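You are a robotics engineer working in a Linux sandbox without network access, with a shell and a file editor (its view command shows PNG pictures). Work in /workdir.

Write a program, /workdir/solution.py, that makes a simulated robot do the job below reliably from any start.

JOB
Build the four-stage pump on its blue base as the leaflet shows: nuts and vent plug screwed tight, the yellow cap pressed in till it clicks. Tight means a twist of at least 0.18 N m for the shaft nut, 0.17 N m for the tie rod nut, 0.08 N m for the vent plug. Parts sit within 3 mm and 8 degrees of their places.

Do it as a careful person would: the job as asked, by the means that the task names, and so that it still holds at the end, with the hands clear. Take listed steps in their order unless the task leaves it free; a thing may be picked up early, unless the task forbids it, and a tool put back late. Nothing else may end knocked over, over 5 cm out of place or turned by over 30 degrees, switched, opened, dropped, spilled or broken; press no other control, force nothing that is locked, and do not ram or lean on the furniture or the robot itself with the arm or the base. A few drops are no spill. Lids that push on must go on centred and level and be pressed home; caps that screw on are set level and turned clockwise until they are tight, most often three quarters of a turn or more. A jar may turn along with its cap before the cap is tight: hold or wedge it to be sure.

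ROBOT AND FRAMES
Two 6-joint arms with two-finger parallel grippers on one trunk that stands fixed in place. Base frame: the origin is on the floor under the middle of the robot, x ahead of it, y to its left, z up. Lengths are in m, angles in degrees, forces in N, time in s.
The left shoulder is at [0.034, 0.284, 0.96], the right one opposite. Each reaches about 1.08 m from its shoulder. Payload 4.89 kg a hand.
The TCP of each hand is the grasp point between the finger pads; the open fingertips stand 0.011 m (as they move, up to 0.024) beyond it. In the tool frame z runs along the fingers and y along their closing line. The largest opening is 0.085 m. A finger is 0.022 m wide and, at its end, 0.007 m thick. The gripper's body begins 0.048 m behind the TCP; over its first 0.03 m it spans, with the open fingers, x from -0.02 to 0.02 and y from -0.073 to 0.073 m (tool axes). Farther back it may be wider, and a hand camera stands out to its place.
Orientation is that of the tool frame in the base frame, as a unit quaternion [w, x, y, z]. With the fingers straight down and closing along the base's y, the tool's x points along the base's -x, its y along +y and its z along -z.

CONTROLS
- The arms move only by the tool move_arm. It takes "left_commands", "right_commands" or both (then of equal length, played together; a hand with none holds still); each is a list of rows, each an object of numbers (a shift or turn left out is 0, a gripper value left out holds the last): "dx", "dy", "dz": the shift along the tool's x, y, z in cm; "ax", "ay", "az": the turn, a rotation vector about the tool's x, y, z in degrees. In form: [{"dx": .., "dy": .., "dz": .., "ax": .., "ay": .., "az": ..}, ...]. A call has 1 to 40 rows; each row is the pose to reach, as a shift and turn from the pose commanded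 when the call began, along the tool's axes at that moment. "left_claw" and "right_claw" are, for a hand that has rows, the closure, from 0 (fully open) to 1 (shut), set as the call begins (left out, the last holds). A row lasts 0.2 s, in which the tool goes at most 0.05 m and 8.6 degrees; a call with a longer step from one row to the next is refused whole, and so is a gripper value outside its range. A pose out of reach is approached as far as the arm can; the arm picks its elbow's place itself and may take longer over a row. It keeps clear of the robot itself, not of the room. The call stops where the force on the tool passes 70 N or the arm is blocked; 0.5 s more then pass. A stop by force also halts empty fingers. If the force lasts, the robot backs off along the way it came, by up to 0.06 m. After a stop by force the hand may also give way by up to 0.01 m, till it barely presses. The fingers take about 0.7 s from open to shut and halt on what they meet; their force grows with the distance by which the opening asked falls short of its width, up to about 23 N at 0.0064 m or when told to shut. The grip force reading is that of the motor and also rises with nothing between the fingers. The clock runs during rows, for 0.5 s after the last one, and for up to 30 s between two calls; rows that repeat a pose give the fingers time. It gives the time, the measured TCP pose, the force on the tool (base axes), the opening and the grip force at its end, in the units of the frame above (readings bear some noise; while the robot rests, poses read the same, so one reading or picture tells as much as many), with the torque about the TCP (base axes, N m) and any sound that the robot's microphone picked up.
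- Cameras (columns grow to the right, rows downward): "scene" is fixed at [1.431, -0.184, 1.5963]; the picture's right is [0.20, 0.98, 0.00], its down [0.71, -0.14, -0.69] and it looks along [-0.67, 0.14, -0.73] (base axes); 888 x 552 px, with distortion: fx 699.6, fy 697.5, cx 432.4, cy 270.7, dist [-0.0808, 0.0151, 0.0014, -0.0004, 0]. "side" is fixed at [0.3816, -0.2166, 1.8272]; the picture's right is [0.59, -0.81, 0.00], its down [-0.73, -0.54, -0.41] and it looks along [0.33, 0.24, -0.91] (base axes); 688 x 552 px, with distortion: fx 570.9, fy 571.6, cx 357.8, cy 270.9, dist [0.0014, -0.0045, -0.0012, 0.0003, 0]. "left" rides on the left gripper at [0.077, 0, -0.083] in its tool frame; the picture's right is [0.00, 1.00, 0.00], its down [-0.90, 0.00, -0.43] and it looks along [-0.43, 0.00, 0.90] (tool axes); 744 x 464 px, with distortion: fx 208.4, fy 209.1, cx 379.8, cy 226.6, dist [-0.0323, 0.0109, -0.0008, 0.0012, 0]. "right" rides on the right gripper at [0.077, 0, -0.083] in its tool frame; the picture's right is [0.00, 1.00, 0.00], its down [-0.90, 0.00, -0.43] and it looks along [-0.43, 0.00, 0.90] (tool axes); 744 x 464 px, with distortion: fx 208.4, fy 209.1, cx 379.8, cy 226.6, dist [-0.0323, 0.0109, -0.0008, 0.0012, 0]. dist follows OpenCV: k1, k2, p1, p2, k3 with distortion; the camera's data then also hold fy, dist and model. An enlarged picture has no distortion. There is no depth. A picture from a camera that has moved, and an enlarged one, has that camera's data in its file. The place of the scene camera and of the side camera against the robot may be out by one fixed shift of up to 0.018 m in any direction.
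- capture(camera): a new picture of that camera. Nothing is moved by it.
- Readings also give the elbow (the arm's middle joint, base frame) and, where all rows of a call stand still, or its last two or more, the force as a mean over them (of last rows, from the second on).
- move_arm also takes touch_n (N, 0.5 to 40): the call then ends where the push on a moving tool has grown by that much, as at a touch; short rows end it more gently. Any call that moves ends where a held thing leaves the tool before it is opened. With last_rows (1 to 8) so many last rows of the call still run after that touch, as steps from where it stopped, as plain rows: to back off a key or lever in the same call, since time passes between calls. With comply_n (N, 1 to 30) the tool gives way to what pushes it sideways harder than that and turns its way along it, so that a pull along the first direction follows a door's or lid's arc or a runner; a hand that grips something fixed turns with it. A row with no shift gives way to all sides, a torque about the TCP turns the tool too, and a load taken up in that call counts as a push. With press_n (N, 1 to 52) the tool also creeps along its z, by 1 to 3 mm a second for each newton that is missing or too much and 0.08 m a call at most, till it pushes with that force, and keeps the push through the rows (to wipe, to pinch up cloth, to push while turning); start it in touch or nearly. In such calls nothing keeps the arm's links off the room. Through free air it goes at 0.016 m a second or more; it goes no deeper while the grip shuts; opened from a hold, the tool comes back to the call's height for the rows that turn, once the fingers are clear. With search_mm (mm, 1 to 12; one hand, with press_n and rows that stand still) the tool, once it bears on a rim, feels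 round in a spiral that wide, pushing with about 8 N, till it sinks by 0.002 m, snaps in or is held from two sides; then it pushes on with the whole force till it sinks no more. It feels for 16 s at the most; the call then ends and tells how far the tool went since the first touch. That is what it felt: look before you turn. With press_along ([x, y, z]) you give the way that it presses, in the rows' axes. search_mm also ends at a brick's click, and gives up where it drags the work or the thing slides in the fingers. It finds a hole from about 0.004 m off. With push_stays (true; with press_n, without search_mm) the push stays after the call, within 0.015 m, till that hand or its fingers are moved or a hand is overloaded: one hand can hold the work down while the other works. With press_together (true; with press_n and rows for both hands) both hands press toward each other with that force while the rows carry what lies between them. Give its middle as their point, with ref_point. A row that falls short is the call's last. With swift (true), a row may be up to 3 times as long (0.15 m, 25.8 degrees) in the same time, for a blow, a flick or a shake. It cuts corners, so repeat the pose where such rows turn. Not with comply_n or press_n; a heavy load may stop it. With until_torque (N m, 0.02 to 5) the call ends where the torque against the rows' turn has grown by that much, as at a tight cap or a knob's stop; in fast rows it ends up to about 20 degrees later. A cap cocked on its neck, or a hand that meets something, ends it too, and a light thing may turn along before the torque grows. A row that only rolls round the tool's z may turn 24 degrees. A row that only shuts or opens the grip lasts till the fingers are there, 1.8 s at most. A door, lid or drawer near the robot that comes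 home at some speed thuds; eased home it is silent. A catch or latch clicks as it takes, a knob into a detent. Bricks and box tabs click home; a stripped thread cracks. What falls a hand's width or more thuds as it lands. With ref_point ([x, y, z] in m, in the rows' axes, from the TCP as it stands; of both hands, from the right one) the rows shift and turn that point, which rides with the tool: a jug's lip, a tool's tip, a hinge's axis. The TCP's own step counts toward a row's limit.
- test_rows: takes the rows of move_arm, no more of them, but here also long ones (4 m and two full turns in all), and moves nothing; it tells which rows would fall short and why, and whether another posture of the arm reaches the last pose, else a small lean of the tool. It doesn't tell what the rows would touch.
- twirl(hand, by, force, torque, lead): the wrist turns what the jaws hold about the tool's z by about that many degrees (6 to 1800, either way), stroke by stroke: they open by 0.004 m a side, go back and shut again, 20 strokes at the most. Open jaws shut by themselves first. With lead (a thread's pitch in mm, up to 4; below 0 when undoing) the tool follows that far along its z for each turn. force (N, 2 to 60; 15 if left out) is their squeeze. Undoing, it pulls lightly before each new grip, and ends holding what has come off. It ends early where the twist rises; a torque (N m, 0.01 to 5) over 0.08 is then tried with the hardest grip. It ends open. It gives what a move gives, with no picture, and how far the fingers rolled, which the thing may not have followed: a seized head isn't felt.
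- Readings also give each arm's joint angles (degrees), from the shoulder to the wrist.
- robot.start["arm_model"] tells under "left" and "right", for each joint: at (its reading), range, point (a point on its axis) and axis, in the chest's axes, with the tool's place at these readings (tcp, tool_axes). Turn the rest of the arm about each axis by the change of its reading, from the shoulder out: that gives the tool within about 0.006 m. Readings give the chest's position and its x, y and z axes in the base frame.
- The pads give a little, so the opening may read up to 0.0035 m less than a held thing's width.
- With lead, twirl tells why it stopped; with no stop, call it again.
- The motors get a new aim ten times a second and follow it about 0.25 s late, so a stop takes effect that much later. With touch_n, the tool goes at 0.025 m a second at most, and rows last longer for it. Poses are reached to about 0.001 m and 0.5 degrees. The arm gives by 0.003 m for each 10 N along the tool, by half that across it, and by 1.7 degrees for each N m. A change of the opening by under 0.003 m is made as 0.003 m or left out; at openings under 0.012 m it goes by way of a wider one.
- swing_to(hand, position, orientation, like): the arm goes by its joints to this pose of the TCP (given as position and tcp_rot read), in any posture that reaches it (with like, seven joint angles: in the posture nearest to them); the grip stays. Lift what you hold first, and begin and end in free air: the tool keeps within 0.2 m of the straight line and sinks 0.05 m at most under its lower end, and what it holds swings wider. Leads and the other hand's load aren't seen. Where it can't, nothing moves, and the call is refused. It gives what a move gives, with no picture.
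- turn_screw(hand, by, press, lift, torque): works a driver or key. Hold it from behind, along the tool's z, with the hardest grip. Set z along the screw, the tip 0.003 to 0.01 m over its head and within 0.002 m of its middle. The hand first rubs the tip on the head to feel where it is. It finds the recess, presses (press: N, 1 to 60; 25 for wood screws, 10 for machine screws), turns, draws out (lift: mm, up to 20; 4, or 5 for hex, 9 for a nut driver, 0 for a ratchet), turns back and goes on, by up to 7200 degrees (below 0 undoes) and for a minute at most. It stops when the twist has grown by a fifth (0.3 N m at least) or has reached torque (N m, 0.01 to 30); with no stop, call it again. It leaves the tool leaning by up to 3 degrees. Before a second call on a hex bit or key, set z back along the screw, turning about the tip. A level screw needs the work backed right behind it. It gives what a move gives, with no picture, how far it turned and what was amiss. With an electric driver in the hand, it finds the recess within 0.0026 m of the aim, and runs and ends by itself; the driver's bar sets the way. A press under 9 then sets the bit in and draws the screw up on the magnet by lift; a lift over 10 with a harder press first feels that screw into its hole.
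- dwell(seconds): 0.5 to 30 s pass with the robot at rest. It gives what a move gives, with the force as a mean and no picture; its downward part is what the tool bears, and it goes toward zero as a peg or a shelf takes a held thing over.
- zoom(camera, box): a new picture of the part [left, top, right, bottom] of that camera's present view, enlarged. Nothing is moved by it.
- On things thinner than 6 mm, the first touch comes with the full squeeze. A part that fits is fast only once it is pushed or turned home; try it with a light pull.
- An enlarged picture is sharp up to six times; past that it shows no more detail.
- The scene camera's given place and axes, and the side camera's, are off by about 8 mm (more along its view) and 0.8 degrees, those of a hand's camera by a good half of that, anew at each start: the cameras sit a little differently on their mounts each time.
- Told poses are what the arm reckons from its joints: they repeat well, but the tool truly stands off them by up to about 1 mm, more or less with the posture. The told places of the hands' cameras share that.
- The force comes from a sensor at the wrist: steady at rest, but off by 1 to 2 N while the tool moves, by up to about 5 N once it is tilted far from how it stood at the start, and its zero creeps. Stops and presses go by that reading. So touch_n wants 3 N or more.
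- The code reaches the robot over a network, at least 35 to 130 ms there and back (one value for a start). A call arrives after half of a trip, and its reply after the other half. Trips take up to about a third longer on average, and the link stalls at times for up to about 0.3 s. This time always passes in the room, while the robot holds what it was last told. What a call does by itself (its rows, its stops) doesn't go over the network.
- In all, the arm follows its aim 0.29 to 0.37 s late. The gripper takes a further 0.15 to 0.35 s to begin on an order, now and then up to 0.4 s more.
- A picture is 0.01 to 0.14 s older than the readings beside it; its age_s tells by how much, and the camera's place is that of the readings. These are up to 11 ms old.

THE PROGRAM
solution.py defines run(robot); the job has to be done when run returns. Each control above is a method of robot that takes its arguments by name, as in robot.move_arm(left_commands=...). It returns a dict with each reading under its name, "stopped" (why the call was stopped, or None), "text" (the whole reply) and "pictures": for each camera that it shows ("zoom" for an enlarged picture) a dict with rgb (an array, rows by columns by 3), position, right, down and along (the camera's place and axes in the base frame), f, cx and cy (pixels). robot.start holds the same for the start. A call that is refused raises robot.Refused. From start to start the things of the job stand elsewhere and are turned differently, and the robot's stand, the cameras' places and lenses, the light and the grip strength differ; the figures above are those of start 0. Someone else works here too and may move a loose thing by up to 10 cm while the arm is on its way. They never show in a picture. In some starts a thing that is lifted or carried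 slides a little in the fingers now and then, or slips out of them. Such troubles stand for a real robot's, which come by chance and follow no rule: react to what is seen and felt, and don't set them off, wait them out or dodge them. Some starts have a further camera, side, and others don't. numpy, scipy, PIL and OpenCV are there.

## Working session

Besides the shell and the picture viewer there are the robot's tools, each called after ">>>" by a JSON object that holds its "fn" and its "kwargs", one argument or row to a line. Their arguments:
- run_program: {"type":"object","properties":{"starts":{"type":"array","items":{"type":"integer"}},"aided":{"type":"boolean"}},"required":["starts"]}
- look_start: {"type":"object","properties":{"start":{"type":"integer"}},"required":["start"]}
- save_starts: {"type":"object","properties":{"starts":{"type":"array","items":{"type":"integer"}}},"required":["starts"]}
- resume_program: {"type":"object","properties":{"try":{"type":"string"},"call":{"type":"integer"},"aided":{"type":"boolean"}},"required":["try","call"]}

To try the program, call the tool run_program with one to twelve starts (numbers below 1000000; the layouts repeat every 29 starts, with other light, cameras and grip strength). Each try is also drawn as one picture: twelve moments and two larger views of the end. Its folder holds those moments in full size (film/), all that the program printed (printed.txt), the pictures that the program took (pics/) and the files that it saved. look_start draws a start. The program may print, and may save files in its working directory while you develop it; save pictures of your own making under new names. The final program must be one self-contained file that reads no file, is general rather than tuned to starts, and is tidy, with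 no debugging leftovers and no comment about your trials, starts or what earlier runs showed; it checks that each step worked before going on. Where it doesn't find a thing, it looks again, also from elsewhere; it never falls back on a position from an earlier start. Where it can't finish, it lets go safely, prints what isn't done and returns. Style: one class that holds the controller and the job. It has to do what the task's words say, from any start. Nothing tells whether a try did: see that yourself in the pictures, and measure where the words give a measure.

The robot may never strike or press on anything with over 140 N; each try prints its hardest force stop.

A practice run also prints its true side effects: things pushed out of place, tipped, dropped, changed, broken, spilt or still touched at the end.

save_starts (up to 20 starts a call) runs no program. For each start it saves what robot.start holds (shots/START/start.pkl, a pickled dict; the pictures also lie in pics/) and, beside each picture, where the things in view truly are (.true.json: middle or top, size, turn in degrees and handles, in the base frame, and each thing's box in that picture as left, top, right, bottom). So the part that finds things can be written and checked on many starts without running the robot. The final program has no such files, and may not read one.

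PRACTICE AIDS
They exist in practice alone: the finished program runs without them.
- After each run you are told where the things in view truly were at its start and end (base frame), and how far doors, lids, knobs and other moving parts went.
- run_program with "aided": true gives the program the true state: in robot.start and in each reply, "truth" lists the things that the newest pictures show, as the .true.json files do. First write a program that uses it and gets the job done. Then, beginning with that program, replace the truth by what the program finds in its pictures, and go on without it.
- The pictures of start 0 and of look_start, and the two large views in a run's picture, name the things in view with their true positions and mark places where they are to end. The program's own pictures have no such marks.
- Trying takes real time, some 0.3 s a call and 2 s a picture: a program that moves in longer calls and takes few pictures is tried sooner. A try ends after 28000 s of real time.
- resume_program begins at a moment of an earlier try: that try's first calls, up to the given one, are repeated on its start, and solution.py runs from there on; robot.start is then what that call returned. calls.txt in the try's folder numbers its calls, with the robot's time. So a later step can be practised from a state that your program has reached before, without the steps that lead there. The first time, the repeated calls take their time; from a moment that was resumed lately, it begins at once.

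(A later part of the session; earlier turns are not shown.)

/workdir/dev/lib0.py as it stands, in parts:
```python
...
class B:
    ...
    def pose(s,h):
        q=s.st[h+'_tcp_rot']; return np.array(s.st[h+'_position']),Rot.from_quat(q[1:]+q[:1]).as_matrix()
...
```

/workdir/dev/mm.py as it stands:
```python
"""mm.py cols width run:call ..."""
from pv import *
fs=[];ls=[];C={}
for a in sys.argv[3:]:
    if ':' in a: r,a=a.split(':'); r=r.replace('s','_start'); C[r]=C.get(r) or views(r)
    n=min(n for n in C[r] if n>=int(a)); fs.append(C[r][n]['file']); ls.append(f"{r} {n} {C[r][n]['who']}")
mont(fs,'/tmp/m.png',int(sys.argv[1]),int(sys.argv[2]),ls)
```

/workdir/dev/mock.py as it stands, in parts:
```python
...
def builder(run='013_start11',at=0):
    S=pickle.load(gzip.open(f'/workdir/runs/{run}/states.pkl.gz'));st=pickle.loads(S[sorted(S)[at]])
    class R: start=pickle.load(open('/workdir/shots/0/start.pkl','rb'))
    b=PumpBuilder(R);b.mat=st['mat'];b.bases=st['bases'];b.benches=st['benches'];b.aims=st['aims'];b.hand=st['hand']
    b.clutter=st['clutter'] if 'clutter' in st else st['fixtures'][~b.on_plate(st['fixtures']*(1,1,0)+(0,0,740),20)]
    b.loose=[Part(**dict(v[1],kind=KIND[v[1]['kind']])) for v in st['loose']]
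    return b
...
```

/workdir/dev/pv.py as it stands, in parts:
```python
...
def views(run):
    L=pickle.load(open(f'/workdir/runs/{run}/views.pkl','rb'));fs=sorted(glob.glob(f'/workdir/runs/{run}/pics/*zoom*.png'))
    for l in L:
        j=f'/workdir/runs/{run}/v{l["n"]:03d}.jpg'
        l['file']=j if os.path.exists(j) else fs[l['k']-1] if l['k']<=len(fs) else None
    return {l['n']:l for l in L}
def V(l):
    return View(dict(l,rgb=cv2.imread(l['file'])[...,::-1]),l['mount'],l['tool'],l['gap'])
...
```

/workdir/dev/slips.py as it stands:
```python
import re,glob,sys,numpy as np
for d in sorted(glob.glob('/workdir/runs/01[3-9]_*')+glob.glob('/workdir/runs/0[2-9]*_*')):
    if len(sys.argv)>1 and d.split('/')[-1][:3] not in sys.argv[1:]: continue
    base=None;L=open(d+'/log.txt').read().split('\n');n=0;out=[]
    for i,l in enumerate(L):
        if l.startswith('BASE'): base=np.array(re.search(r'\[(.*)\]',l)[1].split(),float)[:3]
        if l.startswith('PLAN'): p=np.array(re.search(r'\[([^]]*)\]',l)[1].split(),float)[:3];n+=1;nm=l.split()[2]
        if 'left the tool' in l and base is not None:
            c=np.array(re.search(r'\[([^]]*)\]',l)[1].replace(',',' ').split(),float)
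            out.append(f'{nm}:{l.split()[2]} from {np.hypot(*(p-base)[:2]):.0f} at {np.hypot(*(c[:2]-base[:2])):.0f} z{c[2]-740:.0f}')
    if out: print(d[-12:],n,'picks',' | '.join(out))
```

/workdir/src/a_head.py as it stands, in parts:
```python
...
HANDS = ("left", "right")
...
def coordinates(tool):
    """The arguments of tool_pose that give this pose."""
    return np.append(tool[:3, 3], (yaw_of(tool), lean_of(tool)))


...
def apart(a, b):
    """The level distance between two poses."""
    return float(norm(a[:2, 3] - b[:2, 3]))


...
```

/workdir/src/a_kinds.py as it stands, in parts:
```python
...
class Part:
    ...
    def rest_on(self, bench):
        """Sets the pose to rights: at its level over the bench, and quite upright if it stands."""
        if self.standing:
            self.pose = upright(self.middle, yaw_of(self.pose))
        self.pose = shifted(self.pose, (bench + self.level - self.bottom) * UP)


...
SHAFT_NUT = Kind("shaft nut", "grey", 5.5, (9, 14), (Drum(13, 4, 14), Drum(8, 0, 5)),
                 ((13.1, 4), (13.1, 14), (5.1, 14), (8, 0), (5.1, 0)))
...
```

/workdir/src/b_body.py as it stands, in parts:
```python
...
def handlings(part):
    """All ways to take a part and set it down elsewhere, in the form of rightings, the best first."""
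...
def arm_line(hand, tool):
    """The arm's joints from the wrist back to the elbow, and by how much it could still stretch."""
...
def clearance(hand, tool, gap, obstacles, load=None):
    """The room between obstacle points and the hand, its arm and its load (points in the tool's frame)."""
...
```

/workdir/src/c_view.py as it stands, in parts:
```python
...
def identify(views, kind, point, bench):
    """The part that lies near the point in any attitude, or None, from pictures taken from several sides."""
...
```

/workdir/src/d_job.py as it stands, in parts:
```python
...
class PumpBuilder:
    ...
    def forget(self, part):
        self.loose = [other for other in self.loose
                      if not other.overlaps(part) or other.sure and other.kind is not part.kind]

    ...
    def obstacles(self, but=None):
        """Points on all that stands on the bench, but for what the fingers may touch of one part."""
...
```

>>> {"fn": "run_program", "kwargs": {
  "starts": [38,32,34,36,37,39]
}}

```text
start 38: the program ran to its end; ended at 797 s after 324 calls; force stops 0; side effects: none; picture: runs/023_start38/film.png
truly, at the start (base frame, m): stage impeller middle [0.833, 0.275, 0.745], turned -46.0 degrees; stage sleeve middle [0.922, 0.019, 0.745], turned -177.0 degrees; stage chamber middle [0.765, -0.125, 0.752], turned -93.0 degrees; stage impeller middle [0.926, 0.444, 0.745], turned 43.0 degrees; stage sleeve middle [0.84, -0.057, 0.745], turned 48.0 degrees; stage chamber middle [0.671, -0.067, 0.752], turned 148.0 degrees; stage impeller middle [0.927, 0.203, 0.745], turned 9.0 degrees; stage sleeve middle [0.953, -0.021, 0.745], turned 175.0 degrees; stage chamber middle [0.938, -0.333, 0.752], turned -130.0 degrees;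 stage impeller middle [0.728, 0.251, 0.745], turned 31.0 degrees; stage sleeve middle [0.849, 0.206, 0.745], turned -178.0 degrees; stage chamber middle [0.677, -0.419, 0.752], turned 74.0 degrees; discharge head middle [0.889, -0.141, 0.76], turned 88.0 degrees; shaft nut middle [0.746, 0.132, 0.747], turned 29.0 degrees; tie rod nut middle [0.693, 0.015, 0.747], turned -22.0 degrees; tie rod nut middle [0.706, -0.261, 0.747], turned -142.0 degrees
truly, at the end (base frame, m): stage impeller middle [0.835, 0.049, 0.853], turned -96.0 degrees; stage sleeve middle [0.835, 0.05, 0.82], turned 164.0 degrees; stage chamber middle [0.834, 0.05, 0.812], turned -136.0 degrees; stage impeller middle [0.835, 0.05, 0.787], turned 13.0 degrees; stage sleeve middle [0.835, 0.05, 0.798], turned 34.0 degrees; stage chamber middle [0.835, 0.05, 0.79], turned 111.0 degrees; stage impeller middle [0.835, 0.049, 0.831], turned -41.0 degrees; stage sleeve middle [0.835, 0.05, 0.842], turned -105.0 degrees; stage chamber middle [0.835, 0.05, 0.856], turned -80.0 degrees; stage impeller middle [0.835, 0.05, 0.809], turned -6.0 degrees; stage sleeve middle [0.835, 0.05, 0.864], turned -128.0 degrees; stage chamber middle [0.835, 0.05, 0.834], turned 124.0 degrees; discharge head middle [0.889, -0.141, 0.76], turned 88.0 degrees; shaft nut middle [0.755, 0.078, 0.753], turned -51.0 degrees; tie rod nut middle [0.693, 0.015, 0.747], turned -22.0 degrees; tie rod nut middle [0.706, -0.261, 0.747], turned -142.0 degrees
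sleeve: the fingers did not close on it
shaft nut: forced drop
shaft nut: no hand can bring it to its place
shaft nut: no hand can bring it to its place
shaft nut: no hand can bring it to its place
shaft nut: no hand can bring it to its place
shaft nut: no hand can bring it to its place
shaft nut: no hand can bring it to its place
shaft nut: no hand can bring it to its place
Not fitted: shaft nut, discharge head, tie rod nut, tie rod nut, vent plug, cap
fitted 12 calls 324 t 796.7 cpu 92

start 32: the program ran to its end; ended at 3462 s after 1013 calls; force stops 0; side effects: none; picture: runs/023_start32/film.png
truly, at the start (base frame, m): stage impeller middle [0.961, 0.412, 0.745], turned 71.0 degrees; stage sleeve middle [0.854, 0.236, 0.745], turned 92.0 degrees; stage chamber middle [0.762, -0.189, 0.752], turned 165.0 degrees; stage impeller middle [0.775, 0.176, 0.745], turned -26.0 degrees; stage sleeve middle [0.708, 0.033, 0.745], turned 170.0 degrees; stage chamber middle [0.656, -0.231, 0.752], turned 47.0 degrees; stage impeller middle [0.699, 0.132, 0.745], turned 106.0 degrees; stage sleeve middle [0.655, 0.261, 0.745], turned 28.0 degrees; stage chamber middle [0.689, -0.102, 0.752], turned -5.0 degrees; stage impeller middle [0.964, 0.225, 0.745], turned 177.0 degrees; stage sleeve middle [0.745, 0.241, 0.745], turned -30.0 degrees; stage chamber middle [0.946, -0.016, 0.752], turned -161.0 degrees; discharge head middle [0.922, -0.145, 0.76], turned 24.0 degrees; shaft nut middle [0.781, 0.451, 0.747], turned -124.0 degrees; tie rod nut middle [0.633, 0.105, 0.747], turned 141.0 degrees; tie rod nut middle [0.64, 0.053, 0.747], turned -51.0 degrees
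truly, at the end (base frame, m): stage impeller middle [0.835, 0.05, 0.809], turned 31.0 degrees; stage sleeve middle [0.835, 0.05, 0.82], turned 50.0 degrees; stage chamber middle [0.836, 0.05, 0.834], turned 124.0 degrees; stage impeller middle [0.835, 0.05, 0.787], turned -59.0 degrees; stage sleeve middle [0.835, 0.05, 0.864], turned 116.0 degrees; stage chamber middle [0.836, 0.05, 0.812], turned 7.0 degrees; stage impeller middle [0.835, 0.05, 0.831], turned 53.0 degrees; stage sleeve middle [0.835, 0.05, 0.842], turned -25.0 degrees; stage chamber middle [0.836, 0.05, 0.79], turned -45.0 degrees; stage impeller middle [0.835, 0.05, 0.853], turned 124.0 degrees; stage sleeve middle [0.835, 0.05, 0.798], turned -84.0 degrees; stage chamber middle [0.836, 0.05, 0.856], turned -90.0 degrees; discharge head middle [0.738, 0.053, 0.759], turned -90.0 degrees; shaft nut middle [0.835, 0.05, 0.877], turned 152.0 degrees; tie rod nut middle [0.633, 0.105, 0.747], turned 141.0 degrees; tie rod nut middle [0.64, 0.053, 0.747], turned -51.0 degrees
shaft nut: forced drop
shaft nut: something is in the way
discharge head: forced drop
discharge head: none is to be seen
Traceback (most recent call last):
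  File "solution.py", line 1591, in fit
    try: return super().fit(step)
                ~~~~~~~~~~~^^^^^^
  File "solution.py", line 1502, in fit
    self.fetch(step)
    ~~~~~~~~~~^^^^^^
  File "solution.py", line 1342, in fetch
    plan = self.next_plan(step)
  File "solution.py", line 1235, in next_plan
    parts, stances = self.candidates(step.kind), self.stances(step)
                     ~~~~~~~~~~~~~~~^^^^^^^^^^^
  File "solution.py", line 1142, in candidates
    raise Hitch("none is to be seen")
<run_path>.Hitch: none is to be seen

During handling of the above exception, another exception occurred:

Traceback (most recent call last):
  File "solution.py", line 1627, in run
    d.build()
    ~~~~~~~^^
  File "solution.py", line 1538, in build
    self.persist(step.kind.name, partial(self.fit, step))
    ~~~~~~~~~~~~^^^^^^^^^^^^^^^^^^^^^^^^^^^^^^^^^^^^^^^^^
  File "solution.py", line 1527, in persist
    return action()
  File "solution.py", line 1652, in fit
    super().fit(step)
    ~~~~~~~~~~~^^^^^^
  File "solution.py", line 1595, in fit
    if self.lost > 1: raise SystemError('lost')
                      ^^^^^^^^^^^^^^^^^^^^^^^^^
SystemError: lost
fitted 13 calls 1013 t 3462.4 cpu 1397

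start 34: the program ran to its end; ended at 3419 s after 1005 calls; force stops 0; side effects: none; picture: runs/023_start34/film.png
truly, at the start (base frame, m): stage impeller middle [1.101, 0.367, 0.745], turned 122.0 degrees; stage sleeve middle [0.82, 0.212, 0.745], turned -155.0 degrees; stage chamber middle [0.675, 0.107, 0.752], turned 76.0 degrees; stage impeller middle [0.891, 0.394, 0.745], turned 174.0 degrees; stage sleeve middle [0.942, -0.06, 0.745], turned -133.0 degrees; stage chamber middle [0.695, -0.418, 0.752], turned -17.0 degrees; stage impeller middle [0.806, 0.376, 0.745], turned -71.0 degrees; stage sleeve middle [0.878, 0.291, 0.745], turned 27.0 degrees; stage chamber middle [0.692, -0.134, 0.752], turned -163.0 degrees; stage impeller middle [0.798, 0.306, 0.745], turned 88.0 degrees; stage sleeve middle [0.685, 0.401, 0.745], turned 64.0 degrees; stage chamber middle [0.975, -0.336, 0.752], turned -110.0 degrees; discharge head middle [0.852, -0.167, 0.76], turned 6.0 degrees; shaft nut middle [0.77, 0.229, 0.747], turned -129.0 degrees; tie rod nut middle [0.744, 0.357, 0.747], turned -15.0 degrees; tie rod nut middle [0.776, -0.063, 0.747], turned 167.0 degrees
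truly, at the end (base frame, m): stage impeller middle [0.835, 0.05, 0.853], turned 171.0 degrees; stage sleeve middle [0.835, 0.05, 0.842], turned -106.0 degrees; stage chamber middle [0.835, 0.05, 0.79], turned 33.0 degrees; stage impeller middle [0.835, 0.05, 0.787], turned 130.0 degrees; stage sleeve middle [0.835, 0.05, 0.864], turned -75.0 degrees; stage chamber middle [0.836, 0.049, 0.834], turned 33.0 degrees; stage impeller middle [0.835, 0.05, 0.809], turned -97.0 degrees; stage sleeve middle [0.835, 0.05, 0.798], turned -6.0 degrees; stage chamber middle [0.836, 0.05, 0.812], turned 157.0 degrees; stage impeller middle [0.835, 0.05, 0.831], turned 37.0 degrees; stage sleeve middle [0.835, 0.049, 0.82], turned 22.0 degrees; stage chamber middle [0.835, 0.049, 0.856], turned -60.0 degrees; discharge head middle [0.806, 0.121, 0.768], turned 29.0 degrees; shaft nut middle [0.835, 0.05, 0.877], turned 137.0 degrees; tie rod nut middle [0.744, 0.357, 0.747], turned -15.0 degrees; tie rod nut middle [0.776, -0.063, 0.747], turned 167.0 degrees
shaft nut: forced drop
shaft nut: it is no longer where it was
discharge head: forced drop
discharge head: none is to be seen
Traceback (most recent call last):
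  File "solution.py", line 1591, in fit
    try: return super().fit(step)
                ~~~~~~~~~~~^^^^^^
  File "solution.py", line 1502, in fit
    self.fetch(step)
    ~~~~~~~~~~^^^^^^
  File "solution.py", line 1342, in fetch
    plan = self.next_plan(step)
  File "solution.py", line 1235, in next_plan
    parts, stances = self.candidates(step.kind), self.stances(step)
                     ~~~~~~~~~~~~~~~^^^^^^^^^^^
  File "solution.py", line 1142, in candidates
    raise Hitch("none is to be seen")
<run_path>.Hitch: none is to be seen

During handling of the above exception, another exception occurred:

Traceback (most recent call last):
  File "solution.py", line 1627, in run
    d.build()
    ~~~~~~~^^
  File "solution.py", line 1538, in build
    self.persist(step.kind.name, partial(self.fit, step))
    ~~~~~~~~~~~~^^^^^^^^^^^^^^^^^^^^^^^^^^^^^^^^^^^^^^^^^
  File "solution.py", line 1527, in persist
    return action()
  File "solution.py", line 1652, in fit
    super().fit(step)
    ~~~~~~~~~~~^^^^^^
  File "solution.py", line 1595, in fit
    if self.lost > 1: raise SystemError('lost')
                      ^^^^^^^^^^^^^^^^^^^^^^^^^
SystemError: lost
fitted 13 calls 1005 t 3419.3 cpu 1340

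start 36: the program ran to its end; ended at 4466 s after 1206 calls; force stops 0; side effects: none; picture: runs/023_start36/film.png
truly, at the start (base frame, m): stage impeller middle [0.71, 0.274, 0.745], turned 27.0 degrees; stage sleeve middle [0.648, -0.038, 0.745], turned 87.0 degrees; stage chamber middle [0.674, -0.141, 0.752], turned 83.0 degrees; stage impeller middle [0.903, 0.237, 0.745], turned 74.0 degrees; stage sleeve middle [0.706, 0.071, 0.745], turned 21.0 degrees; stage chamber middle [0.667, -0.33, 0.752], turned 26.0 degrees; stage impeller middle [1.083, 0.302, 0.745], turned 13.0 degrees; stage sleeve middle [0.703, 0.133, 0.745], turned 1.0 degrees; stage chamber middle [0.787, -0.122, 0.752], turned 90.0 degrees; stage impeller middle [0.934, 0.313, 0.745], turned 111.0 degrees; stage sleeve middle [0.72, 0.396, 0.745], turned 4.0 degrees; stage chamber middle [0.688, -0.228, 0.752], turned 14.0 degrees; discharge head middle [0.913, -0.186, 0.76], turned -15.0 degrees; shaft nut middle [0.895, 0.383, 0.747], turned -121.0 degrees; tie rod nut middle [0.809, 0.277, 0.747], turned 124.0 degrees; tie rod nut middle [0.754, 0.205, 0.747], turned -14.0 degrees
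truly, at the end (base frame, m): stage impeller middle [0.835, 0.05, 0.809], turned -15.0 degrees; stage sleeve middle [0.835, 0.05, 0.842], turned 31.0 degrees; stage chamber middle [0.835, 0.05, 0.79], turned 124.0 degrees; stage impeller middle [0.835, 0.049, 0.831], turned 120.0 degrees; stage sleeve middle [0.835, 0.049, 0.864], turned 64.0 degrees; stage chamber middle [0.837, 0.049, 0.856], turned 76.0 degrees; stage impeller middle [0.835, 0.049, 0.853], turned 86.0 degrees; stage sleeve middle [0.835, 0.05, 0.798], turned 40.0 degrees; stage chamber middle [0.836, 0.049, 0.834], turned 141.0 degrees; stage impeller middle [0.835, 0.05, 0.787], turned 70.0 degrees; stage sleeve middle [0.835, 0.05, 0.82], turned -40.0 degrees; stage chamber middle [0.836, 0.05, 0.812], turned -24.0 degrees; discharge head middle [0.684, 0.037, 0.759], turned -62.0 degrees; shaft nut middle [0.835, 0.05, 0.877], turned -111.0 degrees; tie rod nut middle [0.809, 0.277, 0.747], turned 124.0 degrees; tie rod nut middle [0.754, 0.205, 0.747], turned -14.0 degrees
impeller: something is in the way
discharge head: forced drop
discharge head: none is to be seen
Traceback (most recent call last):
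  File "solution.py", line 1591, in fit
    try: return super().fit(step)
                ~~~~~~~~~~~^^^^^^
  File "solution.py", line 1502, in fit
    self.fetch(step)
    ~~~~~~~~~~^^^^^^
  File "solution.py", line 1342, in fetch
    plan = self.next_plan(step)
  File "solution.py", line 1235, in next_plan
    parts, stances = self.candidates(step.kind), self.stances(step)
                     ~~~~~~~~~~~~~~~^^^^^^^^^^^
  File "solution.py", line 1142, in candidates
    raise Hitch("none is to be seen")
<run_path>.Hitch: none is to be seen

During handling of the above exception, another exception occurred:

Traceback (most recent call last):
  File "solution.py", line 1627, in run
    d.build()
    ~~~~~~~^^
  File "solution.py", line 1538, in build
    self.persist(step.kind.name, partial(self.fit, step))
    ~~~~~~~~~~~~^^^^^^^^^^^^^^^^^^^^^^^^^^^^^^^^^^^^^^^^^
  File "solution.py", line 1527, in persist
    return action()
  File "solution.py", line 1652, in fit
    super().fit(step)
    ~~~~~~~~~~~^^^^^^
  File "solution.py", line 1595, in fit
    if self.lost > 1: raise SystemError('lost')
                      ^^^^^^^^^^^^^^^^^^^^^^^^^
SystemError: lost
fitted 13 calls 1206 t 4466.2 cpu 2039

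start 37: the program ran to its end; ended at 2932 s after 1181 calls; force stops 0; side effects: ms shaft nut on the floor; picture: runs/023_start37/film.png
truly, at the start (base frame, m): stage impeller middle [0.681, 0.16, 0.745], turned -139.0 degrees; stage sleeve middle [0.782, 0.358, 0.745], turned -132.0 degrees; stage chamber middle [0.952, -0.005, 0.752], turned -52.0 degrees; stage impeller middle [0.67, 0.363, 0.745], turned 88.0 degrees; stage sleeve middle [0.796, 0.319, 0.745], turned 42.0 degrees; stage chamber middle [0.746, -0.384, 0.752], turned 176.0 degrees; stage impeller middle [0.811, 0.199, 0.745], turned 160.0 degrees; stage sleeve middle [0.692, 0.065, 0.745], turned 94.0 degrees; stage chamber middle [0.691, -0.03, 0.752], turned -66.0 degrees; stage impeller middle [0.943, 0.407, 0.745], turned -119.0 degrees; stage sleeve middle [0.894, 0.479, 0.745], turned -135.0 degrees; stage chamber middle [0.785, -0.224, 0.752], turned 11.0 degrees; discharge head middle [0.923, -0.365, 0.76], turned 52.0 degrees; shaft nut middle [0.757, 0.266, 0.747], turned 67.0 degrees; tie rod nut middle [0.93, -0.122, 0.747], turned 4.0 degrees; tie rod nut middle [0.92, 0.08, 0.747], turned -110.0 degrees
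truly, at the end (base frame, m): stage impeller middle [0.835, 0.05, 0.809], turned 180.0 degrees; stage sleeve middle [0.835, 0.05, 0.798], turned 164.0 degrees; stage chamber middle [0.836, 0.05, 0.856], turned 8.0 degrees; stage impeller middle [0.835, 0.05, 0.853], turned 38.0 degrees; stage sleeve middle [0.835, 0.049, 0.842], turned -14.0 degrees; stage chamber middle [0.836, 0.05, 0.834], turned -134.0 degrees; stage impeller middle [0.835, 0.05, 0.787], turned -158.0 degrees; stage sleeve middle [0.835, 0.05, 0.82], turned 134.0 degrees; stage chamber middle [0.835, 0.05, 0.79], turned -101.0 degrees; stage impeller middle [0.835, 0.05, 0.831], turned -69.0 degrees; stage sleeve middle [0.835, 0.05, 0.864], turned -85.0 degrees; stage chamber middle [0.835, 0.05, 0.812], turned 59.0 degrees; discharge head middle [0.756, -0.099, 0.76], turned 40.0 degrees; shaft nut middle [1.527, -1.704, 0.007], turned -145.0 degrees; tie rod nut middle [0.93, -0.122, 0.747], turned 4.0 degrees; tie rod nut middle [0.92, 0.08, 0.747], turned -110.0 degrees
chamber: it slipped out of the fingers
shaft nut: forced drop
shaft nut: it is no longer where it was
shaft nut: it is no longer where it was
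shaft nut: it is no longer where it was
shaft nut: none is to be seen
Traceback (most recent call last):
  File "solution.py", line 1591, in fit
    try: return super().fit(step)
                ~~~~~~~~~~~^^^^^^
  File "solution.py", line 1502, in fit
    self.fetch(step)
    ~~~~~~~~~~^^^^^^
  File "solution.py", line 1342, in fetch
    plan = self.next_plan(step)
  File "solution.py", line 1235, in next_plan
    parts, stances = self.candidates(step.kind), self.stances(step)
                     ~~~~~~~~~~~~~~~^^^^^^^^^^^
  File "solution.py", line 1142, in candidates
    raise Hitch("none is to be seen")
<run_path>.Hitch: none is to be seen

During handling of the above exception, another exception occurred:

Traceback (most recent call last):
  File "solution.py", line 1627, in run
    d.build()
    ~~~~~~~^^
  File "solution.py", line 1538, in build
    self.persist(step.kind.name, partial(self.fit, step))
    ~~~~~~~~~~~~^^^^^^^^^^^^^^^^^^^^^^^^^^^^^^^^^^^^^^^^^
  File "solution.py", line 1527, in persist
    return action()
  File "solution.py", line 1652, in fit
    super().fit(step)
    ~~~~~~~~~~~^^^^^^
  File "solution.py", line 1595, in fit
    if self.lost > 1: raise SystemError('lost')
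                      ^^^^^^^^^^^^^^^^^^^^^^^^^
SystemError: lost
fitted 12 calls 1181 t 2931.7 cpu 429

start 39: the program ran to its end; ended at 1487 s after 703 calls; force stops 0; side effects: none; picture: runs/023_start39/film.png
truly, at the start (base frame, m): stage impeller middle [0.903, 0.207, 0.745], turned -72.0 degrees; stage sleeve middle [0.899, 0.409, 0.745], turned -124.0 degrees; stage chamber middle [0.64, -0.363, 0.752], turned -63.0 degrees; stage impeller middle [1.075, 0.259, 0.745], turned -64.0 degrees; stage sleeve middle [0.94, 0.27, 0.745], turned 136.0 degrees; stage chamber middle [0.779, -0.217, 0.752], turned 32.0 degrees; stage impeller middle [0.7, 0.322, 0.745], turned -5.0 degrees; stage sleeve middle [0.721, 0.035, 0.745], turned 119.0 degrees; stage chamber middle [0.954, -0.013, 0.752], turned 7.0 degrees; stage impeller middle [0.792, 0.172, 0.745], turned 140.0 degrees; stage sleeve middle [0.989, 0.404, 0.745], turned -49.0 degrees; stage chamber middle [0.912, -0.359, 0.752], turned 92.0 degrees; discharge head middle [0.941, -0.201, 0.76], turned 92.0 degrees; shaft nut middle [0.829, 0.294, 0.747], turned 135.0 degrees; tie rod nut middle [0.672, -0.187, 0.747], turned -70.0 degrees; tie rod nut middle [0.879, -0.14, 0.747], turned -175.0 degrees
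truly, at the end (base frame, m): stage impeller middle [0.835, 0.0, 0.831], turned -124.0 degrees; stage sleeve middle [0.835, 0.0, 0.798], turned -84.0 degrees; stage chamber middle [0.835, -0.001, 0.812], turned -102.0 degrees; stage impeller middle [0.835, -0.001, 0.853], turned -16.0 degrees; stage sleeve middle [0.835, 0.0, 0.82], turned 95.0 degrees; stage chamber middle [0.835, 0.0, 0.79], turned -11.0 degrees; stage impeller middle [0.835, 0.0, 0.809], turned -48.0 degrees; stage sleeve middle [0.835, 0.0, 0.842], turned 168.0 degrees; stage chamber middle [0.835, -0.002, 0.856], turned 47.0 degrees; stage impeller middle [0.835, 0.0, 0.787], turned 103.0 degrees; stage sleeve middle [0.835, 0.0, 0.864], turned -102.0 degrees; stage chamber middle [0.834, -0.001, 0.834], turned 142.0 degrees; discharge head middle [0.835, -0.001, 0.886], turned -90.0 degrees; shaft nut middle [0.835, 0.0, 0.877], turned 155.0 degrees; tie rod nut middle [0.835, 0.047, 0.903], turned 135.0 degrees; tie rod nut middle [0.835, -0.047, 0.903], turned -21.0 degrees
shaft nut: forced drop
tie rod nut: forced drop
tie rod nut: forced drop
tie rod nut: it has not gone home
tie rod nut: it has not gone home
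tie rod nut: it has not gone home
vent plug: forced drop
cap: forced drop
fitted 18 calls 703 t 1486.5 cpu 99
```

```bash
cd /workdir; for s in 38 32 34 36 37 39; do echo == $s; grep -E "^(DROP|HITCH|GAUGE|EXAMINE|CAL)" runs/023_start$s/log.txt | grep -v "forced drop" | tr -s ' ' | cut -c1-150 | awk '/EXAMINE/{n++; if(n>5 && !/True/) next} {print}' | head -22; done; grep feel_bench runs/023_start38/log.txt | cut -c1-100
```

```text
== 38
CAL left [-2.37 -0.62 16.08 0.19 -0.19 -0.53] bench 739.98 
CAL right [-2.5 1.21 -0.89 0.38 0.01 0.06] bench 739.78 
HITCH 1 sleeve call 81 Hitch the fingers did not close on it 
GAUGE sleeve call 178 -0.26 
EXAMINE sleeve call 215 [789.66 219.98 749.98] 0 True [790.29 219.93 739.98] tilt 0 score 0.99 level 0.0 
DROP shaft nut call 251 [-75. -0. 162.] 
EXAMINE shaft nut call 263 [756.2 78.82 749.98] 0 True [747.95 72.37 752.81] tilt 90 score 0.76 level 0.0 
HITCH 12 shaft nut call 263 Hitch no hand can bring it to its place 
EXAMINE shaft nut call 273 [755.03 77.3 749.98] 0 True [747.88 72.45 752.88] tilt 90 score 0.85 level 0.0 
HITCH 12 shaft nut call 273 Hitch no hand can bring it to its place 
EXAMINE shaft nut call 283 [755.34 76.64 749.98] 0 True [747.79 72.55 752.88] tilt 90 score 0.83 level 0.0 
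HITCH 12 shaft nut call 283 Hitch no hand can bring it to its place 
EXAMINE shaft nut call 293 [755.56 76.18 749.98] 0 True [747.93 72.35 752.84] tilt 90 score 0.81 level 0.0 
HITCH 12 shaft nut call 293 Hitch no hand can bring it to its place 
EXAMINE shaft nut call 303 [756.71 77.88 749.98] 0 True [747.92 72.39 752.86] tilt 90 score 0.79 level 0.0 
HITCH 12 shaft nut call 303 Hitch no hand can bring it to its place 
EXAMINE shaft nut call 313 [757.27 76.73 749.98] 0 True [747.77 72.47 752.86] tilt 90 score 0.80 level 0.0 
HITCH 12 shaft nut call 313 Hitch no hand can bring it to its place 
EXAMINE shaft nut call 323 [755.6 77.28 749.98] 0 True [747.86 72.52 752.86] tilt 90 score 0.82 level 0.0 
HITCH 12 shaft nut call 323 Hitch no hand can bring it to its place 
== 32
CAL left [ 0.34 -2.31 2.72 -0.15 -0.24 -0.19] bench 739.56 
CAL right [-0.44 0.87 -6.18 -0.23 -0.23 -0.22] bench 739.27 
DROP shaft nut call 233 [-51. 1. 162.] 
GAUGE shaft nut call 240 inf 
EXAMINE shaft nut call 250 [ 882.2 -134.69 749.56] 0 True [ 884.5 -124.5 752.39] tilt 90 score 0.77 level 0.0 
HITCH 12 shaft nut call 277 Hitch something is in the way 
EXAMINE discharge head call 343 [ 705.39 -135.25 749.27] 0 True [ 707.26 -130.75 739.27] tilt 0 score 0.86 level 0.0 
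DROP discharge head call 352 [-37. 0. 195.] 
GAUGE discharge head call 359 inf 
EXAMINE discharge head call 369 [820.71 5.54 749.56] 0 False 
EXAMINE discharge head call 375 [825.71 95.54 749.56] 0 False 
EXAMINE discharge head call 381 [801.05 -5.79 749.56] 0 False 
HITCH 13 discharge head call 735 Hitch none is to be seen 
HITCH 13 discharge head call 1013 Hitch none is to be seen 
== 34
CAL left [-0.21 -0.18 -3.52 0.16 0.08 -0.26] bench 739.58 
CAL right [-0.73 -0.72 10.4 -0.18 -0.09 0.11] bench 740.06 
DROP shaft nut call 243 [-67. -0. 161.] 
EXAMINE shaft nut call 255 [761.18 52.18 749.58] 0 True [762.22 52.83 753.74] tilt 179 score 0.74 level 0.0 
HITCH 12 shaft nut call 269 Hitch it is no longer where it was 
EXAMINE shaft nut call 279 [678.93 61.35 749.58] 0 True [681.41 67.59 752.42] tilt 90 score 0.86 level 0.0 
DROP discharge head call 354 [-106. -1. 170.] 
EXAMINE discharge head call 366 [821.24 4.55 750.06] 0 False 
EXAMINE discharge head call 372 [826.24 129.55 750.06] 0 False 
EXAMINE discharge head call 378 [778.57 101.22 750.06] 0 False 
HITCH 13 discharge head call 742 Hitch none is to be seen 
HITCH 13 discharge head call 1005 Hitch none is to be seen 
== 36
CAL left [ 4.94 -4.35 2.89 -0.32 -0.29 -0.14] bench 739.85 
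CAL right [ 0.43 -2.05 2.23 -0.13 -0.37 0.11] bench 739.78 
HITCH 9 impeller call 183 Hitch something is in the way 
DROP discharge head call 302 [-60. -0. 187.] 
GAUGE discharge head call 309 inf 
EXAMINE discharge head call 319 [815.39 4.57 749.78] 0 False 
EXAMINE discharge head call 325 [820.39 94.57 749.78] 0 False 
EXAMINE discharge head call 331 [801.39 18.57 749.78] 0 False 
EXAMINE discharge head call 337 [801.39 -7.1 749.78] 0 False 
EXAMINE discharge head call 343 [801.39 104.9 749.78] 0 False 
HITCH 13 discharge head call 831 Hitch none is to be seen 
HITCH 13 discharge head call 1206 Hitch none is to be seen 
== 37
CAL left [-1.4 1.46 -1.15 -0.1 0.22 0.06] bench 739.58 
CAL right [ 5.51 0.96 4.7 0.13 0.21 -0.36] bench 740.28 
HITCH 2 chamber call 96 Hitch it slipped out of the fingers 
EXAMINE chamber call 106 [696.5 -27.94 749.58] 0 True [691.68 -28.56 739.58] tilt 0 score 0.96 level 0.0 
DROP shaft nut call 252 [-52. 0. 162.] 
GAUGE shaft nut call 259 inf 
EXAMINE shaft nut call 269 [ 789.28 -288.89 749.58] 0 False 
EXAMINE shaft nut call 279 [1048.39 -121.24 749.58] 0 False 
EXAMINE shaft nut call 289 [ 773.71 -312.13 749.58] 0 False 
EXAMINE shaft nut call 321 [1085.35 -616.17 750.28] 0 False 
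EXAMINE shaft nut call 370 [ 884.21 -337.17 749.58] 0 True [ 879.85 -338.24 770.46] tilt 147 score 0.80 level 12.1 
HITCH 12 shaft nut call 374 Hitch it is no longer where it was 
EXAMINE shaft nut call 484 [ 885.86 -339.78 749.58] 0 True [ 891.29 -353.52 758.39] tilt 147 score 0.81 level 0.0 
HITCH 12 shaft nut call 488 Hitch it is no longer where it was 
EXAMINE shaft nut call 600 [ 886.04 -339.41 749.58] 0 True [ 892.18 -350.25 759.63] tilt 147 score 0.85 level 1.3 
HITCH 12 shaft nut call 604 Hitch it is no longer where it was 
EXAMINE shaft nut call 714 [ 884.94 -337.63 749.58] 0 True [ 892.21 -351.91 758.4 ] tilt 147 score 0.87 level 0.0 
HITCH 12 shaft nut call 968 Hitch none is to be seen 
HITCH 12 shaft nut call 1181 Hitch none is to be seen 
== 39
CAL left [-0.46 -0.13 5.99 0.29 0.08 -0.17] bench 739.38 
CAL right [-1.77 -4.75 -0.76 0.27 -0.19 0.18] bench 739.77 
DROP shaft nut call 251 [-38. -1. 161.] 
GAUGE shaft nut call 258 inf 
EXAMINE shaft nut call 268 [740.85 4.41 749.38] 0 True [740.83 4.37 739.38] tilt 0 score 0.95 level 0.0 
DROP tie rod nut call 347 [-119. 11. 51.] 
EXAMINE tie rod nut call 359 [716.05 9.54 749.38] 0 True [716.14 9.9 739.38] tilt 0 score 0.98 level 0.0 
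DROP tie rod nut call 412 [ 38. -138. 50.] 
EXAMINE tie rod nut call 424 [ 874.44 -139.84 749.77] 0 True [ 872.96 -138.85 739.77] tilt 0 score 0.99 level 0.0 
GAUGE tie rod nut call 461 3.0 
HITCH 15 tie rod nut call 461 Misfit it has not gone home 
GAUGE tie rod nut call 471 2.7 
GAUGE tie rod nut call 486 2.69 
HITCH 15 tie rod nut call 486 Misfit it has not gone home 
GAUGE tie rod nut call 496 2.48 
GAUGE tie rod nut call 511 2.44 
HITCH 15 tie rod nut call 511 Misfit it has not gone home 
GAUGE tie rod nut call 521 2.02 
GAUGE tie rod nut call 536 1.63 
DROP vent plug call 598 [-102. 1. 185.] 
EXAMINE vent plug call 610 [734.96 -0.95 749.77] 0 True [732.8 -1.64 739.77] tilt 0 score 0.93 level 0.0 
DROP cap call 667 [-96. 0. 182.] 
  29 t75.0 feel_bench r 15  [676.8, -340.1, 814.6, 0.3, 0.0] F[-0.1, -0.3, 0.1] T0.01 gap 17.3 @63
  30 feel_bench zoom @64
  31 t79.1 feel_bench r 16 touch_n=4 [676.8, -340.2, 764.2, -0.2, 0.1] F[0.5, -0.4, 1.1] T0.02 gap 1
  46 t123.1 feel_bench l 17  [740.1, 315.8, 814.2, -0.2, -0.1] F[0.3, -0.1, 0.0] T0.0 gap 17.3 @99
  47 feel_bench zoom @100
  48 t127.0 feel_bench l 15 touch_n=4 [740.1, 316.0, 764.4, -0.2, -0.1] F[-0.2, -0.4, 1.4] T0.0 gap 
```

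```bash
cd /workdir && python3 dev/slips.py | cut -c1-250; cd dev && python3 mm.py 3 520 023s32:362 369 375 023s34:359 374 378 023s36:312 319 331
```

```text
/015_start11 21 picks impeller:carry from 213 at 193 z73
/015_start12 21 picks chamber:carry from 208 at 86 z187 | impeller:carry from 201 at 113 z153
/015_start16 23 picks chamber:carry from 161 at 148 z128 | discharge:carry from 475 at 338 z82 | discharge:carry from 373 at 177 z79
s/015_start3 20 picks sleeve:carry from 211 at 121 z121 | tie:carry from 195 at 105 z214
/016_start18 16 picks impeller:insert from 164 at 137 z112
/017_start13 21 picks shaft:carry from 307 at 254 z79
/017_start14 23 picks impeller:carry from 135 at 137 z72 | impeller:carry from 259 at 2 z186 | sleeve:carry from 452 at 126 z104 | discharge:carry from 463 at 417 z88
/017_start17 20 picks chamber:carry from 480 at 419 z81
/017_start19 19 picks chamber:carry from 471 at 372 z78
/017_start47 24 picks chamber:carry from 448 at 426 z79
s/017_start9 20 picks shaft:carry from 121 at 115 z100
s/020_start3 17 picks impeller:carry from 384 at 1 z186 | chamber:insert from 210 at 168 z78 | impeller:carry from 234 at 193 z73
/021_start29 24 picks impeller:carry from 182 at 154 z72 | sleeve:carry from 221 at 46 z188 | tie:carry from 167 at 170 z79
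/021_start30 23 picks chamber:carry from 150 at 160 z79 | impeller:carry from 194 at 113 z184 | sleeve:carry from 153 at 96 z189
/021_start33 21 picks sleeve:carry from 443 at 262 z75
/021_start38 8 picks impeller:close_on from 177 at 178 z35
/021_start41 20 picks impeller:carry from 353 at 286 z72 | shaft:carry from 160 at 160 z80
/021_start45 26 picks impeller:carry from 337 at 244 z73
/023_start37 18 picks chamber:carry from 164 at 148 z77
```

View /tmp/m.png

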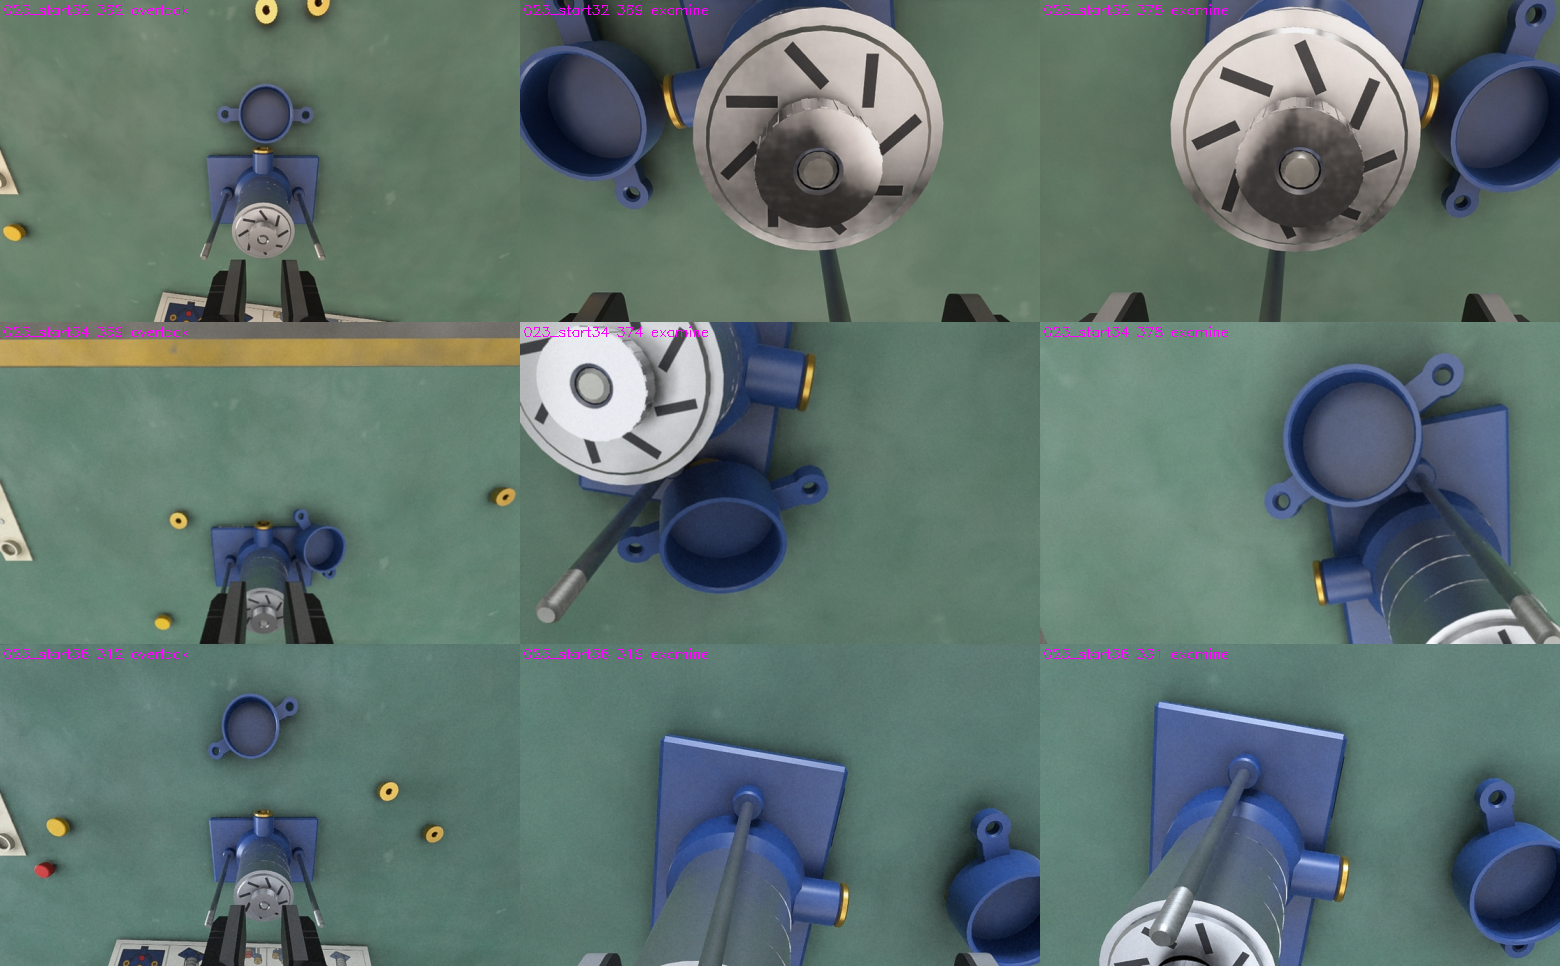

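```bash
cd /workdir && awk '/^STEP 15/{f=1} f' runs/023_start39/log.txt | grep -E "until_torque|insert|^(GAUGE|HITCH|STEP|BASE|GLANCE)" | sed 's/stopped in \(row [0-9]*\).*/STOP \1/' | cut -c1-140 | head -50; cd dev; cat > t5.py <<'EOF'
from mock import *
b=builder('023_start38',-1);b.fitted=list(b.places.values())[:12]
L=views('023_start38');p=identify([V(L[n]) for n in (319,321,323)],SHAFT_NUT,L[323]['P'],L[323]['bench']);p.rest_on(b.bench);b.forget(p);b.loose.append(p)
print([(q.kind.name,q.pose[:2,3].round(),q.sure) for q in b.loose if apart(q.pose,p.pose)<150], 'clutter near',(norm(b.clutter-p.middle,axis=1)<80).sum())
O=b.obstacles(p)
for t,l in handlings(p): print(coordinates(t)[3:],l,[round(clearance(h,t,40,O),1) for h in HANDS],[round(arm_line(h,t)[1]) for h in HANDS])
EOF
python3 t5.py
```

```text
STEP 15 tie rod nut at call 403 
  412 t932.7 insert r 4  [872.8, -138.5, 816.7, 0.1, 0.1] F[-0.2, -0.4, 0.9] T-0.03 gap 22.1 @1316
  414 t935.6 insert r 0 seconds=1.0 [872.9, -138.4, 816.8, 0.1, 0.1] F[0.0, -0.7, 1.1] T-0.04 gap 30.4 @1318
HITCH 15 tie rod nut call 414 Hitch forced drop 
STEP 15 tie rod nut at call 414 
  434 t982.3 insert r 1  [834.5, -47.7, 949.4, -0.0, 0.5] F[0.2, -0.4, 0.7] T0.02 gap 21.6 @1366
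  435 t984.5 insert r 7 touch_n=5 [834.9, -47.1, 928.7, -0.0, 0.3] F[0.4, -0.6, 1.7] T0.01 gap 21.6 STOP row 7
  441 t994.6 turn r 14 until_torque=0.12 [835.0, -47.2, 923.1, -148.9, -0.2] F[0.0, 2.4, 1.2] T0.0 gap 21.6 @1403
  445 t1005.6 turn r 14 until_torque=0.12 [835.3, -46.8, 922.8, -148.6, -0.1] F[0.8, 2.5, 0.3] T0.03 gap 21.3 @1440
  449 t1015.6 turn r 14 until_torque=0.12 [835.1, -47.2, 923.0, -148.4, -0.1] F[0.1, 3.8, 1.0] T0.03 gap 21.3 @1473
  453 t1025.9 turn r 14 until_torque=0.12 [835.0, -47.0, 923.2, -118.8, -0.3] F[0.4, 0.5, 0.6] T-0.09 gap 21.3 STOP row 14
GLANCE failed tie rod nut call 456 
GAUGE tie rod nut call 461 3.0 
HITCH 15 tie rod nut call 461 Misfit it has not gone home 
BASE call 467 right [835.16  -0.76 739.77   0.     0.    -0.03] 
STEP 15 tie rod nut at call 467 
GAUGE tie rod nut call 471 2.7 
  478 t1065.5 turn r 14 until_torque=0.12 [835.4, -47.4, 923.8, 155.0, 0.0] F[0.2, 0.6, 0.8] T-0.07 gap 21.3 STOP row 3
GLANCE failed tie rod nut call 481 
GAUGE tie rod nut call 486 2.69 
HITCH 15 tie rod nut call 486 Misfit it has not gone home 
BASE call 492 right [835.23  -0.78 739.77   0.     0.     0.09] 
STEP 15 tie rod nut at call 492 
GAUGE tie rod nut call 496 2.48 
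  503 t1108.9 turn r 14 until_torque=0.12 [834.8, -47.2, 922.9, -60.0, 0.2] F[-0.2, 0.0, 1.0] T-0.09 gap 21.3 STOP row 12
GLANCE failed tie rod nut call 506 
GAUGE tie rod nut call 511 2.44 
HITCH 15 tie rod nut call 511 Misfit it has not gone home 
BASE call 517 right [835.19  -0.73 739.77   0.     0.     0.11] 
STEP 15 tie rod nut at call 517 
GAUGE tie rod nut call 521 2.02 
  528 t1149.4 turn r 14 until_torque=0.12 [834.3, -47.8, 923.7, 59.1, -0.1] F[0.1, -0.3, 0.7] T-0.06 gap 21.3 STOP row 6
GLANCE failed tie rod nut call 531 
GAUGE tie rod nut call 536 1.63 
  543 t1179.0 turn r 37 until_torque=0.19 [834.8, -47.2, 922.9, -41.7, -0.4] F[-0.4, 0.3, 1.0] T-0.13 gap 21.3 STOP row 27
  547 t1187.4 turn r 27 until_torque=0.3 [834.8, -47.5, 923.3, 71.4, 0.4] F[-0.3, -0.2, 0.4] T-0.12 gap 21.3 STOP row 8
  551 t1192.6 turn r 37 until_torque=0.19 [835.4, -47.4, 923.9, 180.0, 0.2] F[0.8, 0.8, 1.1] T-0.1 gap 21.3 STOP row 2
  560 t1216.4 turn l 37 until_torque=0.21 [835.0, 46.6, 923.6, 146.0, 0.0] F[0.9, 0.6, 0.2] T-0.14 gap 21.6 STOP row 2
  564 t1221.7 turn l 27 until_torque=0.3 [834.9, 46.4, 923.5, 84.5, -0.0] F[1.3, 0.0, 0.3] T-0.06 gap 21.6 STOP row 3
  568 t1226.5 turn l 37 until_torque=0.2 [835.0, 46.6, 923.3, 145.7, 0.0] F[1.8, 0.8, -0.2] T-0.14 gap 21.6 STOP row 2
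  577 t1250.1 turn r 37 until_torque=0.19 [835.8, -47.2, 923.9, 180.0, 0.3] F[0.8, 0.4, 0.8] T-0.13 gap 21.3 STOP row 2
  581 t1256.8 turn r 27 until_torque=0.3 [834.8, -48.0, 923.5, 88.2, 0.2] F[1.1, 0.9, 0.7] T-0.12 gap 21.6 STOP row 8
  585 t1262.2 turn r 37 until_torque=0.21 [835.1, -47.3, 923.7, 171.9, 0.1] F[0.8, 0.1, 0.7] T-0.2 gap 21.3 STOP row 3
STEP 16 vent plug at call 587 
  598 t1287.1 insert r 22  [732.8, 0.8, 957.8, 0.2, 0.1] F[-0.2, 0.2, 1.0] T0.0 gap 20.0 @2046
  600 t1290.0 insert r 0 seconds=1.0 [733.0, -0.5, 957.7, 0.2, 0.1] F[-0.2, 0.0, 0.7] T-0.01 gap 28.3 @2048
HITCH 16 vent plug call 600 Hitch forced drop 
STEP 16 vent plug at call 600 
  622 t1333.5 insert r 1  [816.0, -0.4, 946.9, -0.3, 0.2] F[1.0, -0.6, 0.9] T0.02 gap 19.5 @2096
  623 t1335.1 insert r 4 touch_n=5 [815.9, -0.1, 935.8, 0.2, 0.2] F[-0.4, 0.1, 2.1] T0.02 gap 19.5 STOP row 4
[('tie rod nut', array([691.,  14.]), np.True_), ('shaft nut', array([748.,  73.]), True)] clutter near 0
[ 37.66 -52.  ] 38.0 [np.float64(-19.7), np.float64(-19.7)] [8, -182]
[-142.34   38.  ] -52.0 [np.float64(-18.8), np.float64(-18.8)] [49, -120]
[-142.    0.] 0 [np.float64(-2.8), np.float64(-2.8)] [146, 64]
[38.  0.] 0 [np.float64(-2.8), np.float64(-2.8)] [146, 64]
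[-142.   10.] 10 [np.float64(-13.4), np.float64(-13.4)] [123, 16]
[38. 10.] 10 [np.float64(-2.9), np.float64(-2.9)] [165, 111]
[-142.  -10.] -10 [np.float64(-2.9), np.float64(-2.9)] [165, 111]
[ 38. -10.] -10 [np.float64(-13.4), np.float64(-13.4)] [123, 16]
[-142.   20.] 20 [np.float64(-19.5), np.float64(-19.5)] [99, -34]
[38. 20.] 20 [np.float64(-2.7), np.float64(-2.7)] [181, 152]
[-142.  -20.] -20 [np.float64(-2.7), np.float64(-2.7)] [181, 152]
[ 38. -20.] -20 [np.float64(-19.5), np.float64(-19.5)] [99, -34]
[-142.   30.] 30 [np.float64(-17.9), np.float64(-17.9)] [72, -82]
[38. 30.] 30 [np.float64(-1.7), np.float64(-1.7)] [193, 187]
[-142.  -30.] -30 [np.float64(-1.7), np.float64(-1.7)] [193, 187]
[ 38. -30.] -30 [np.float64(-17.9), np.float64(-17.9)] [72, -82]
[-142.   40.] 40 [np.float64(-18.5), np.float64(-18.5)] [44, -129]
[38. 40.] 40 [np.float64(-0.5), np.float64(-0.5)] [200, 212]
[-142.  -40.] -40 [np.float64(-0.5), np.float64(-0.5)] [200, 212]
[ 38. -40.] -40 [np.float64(-18.5), np.float64(-18.5)] [44, -129]
```

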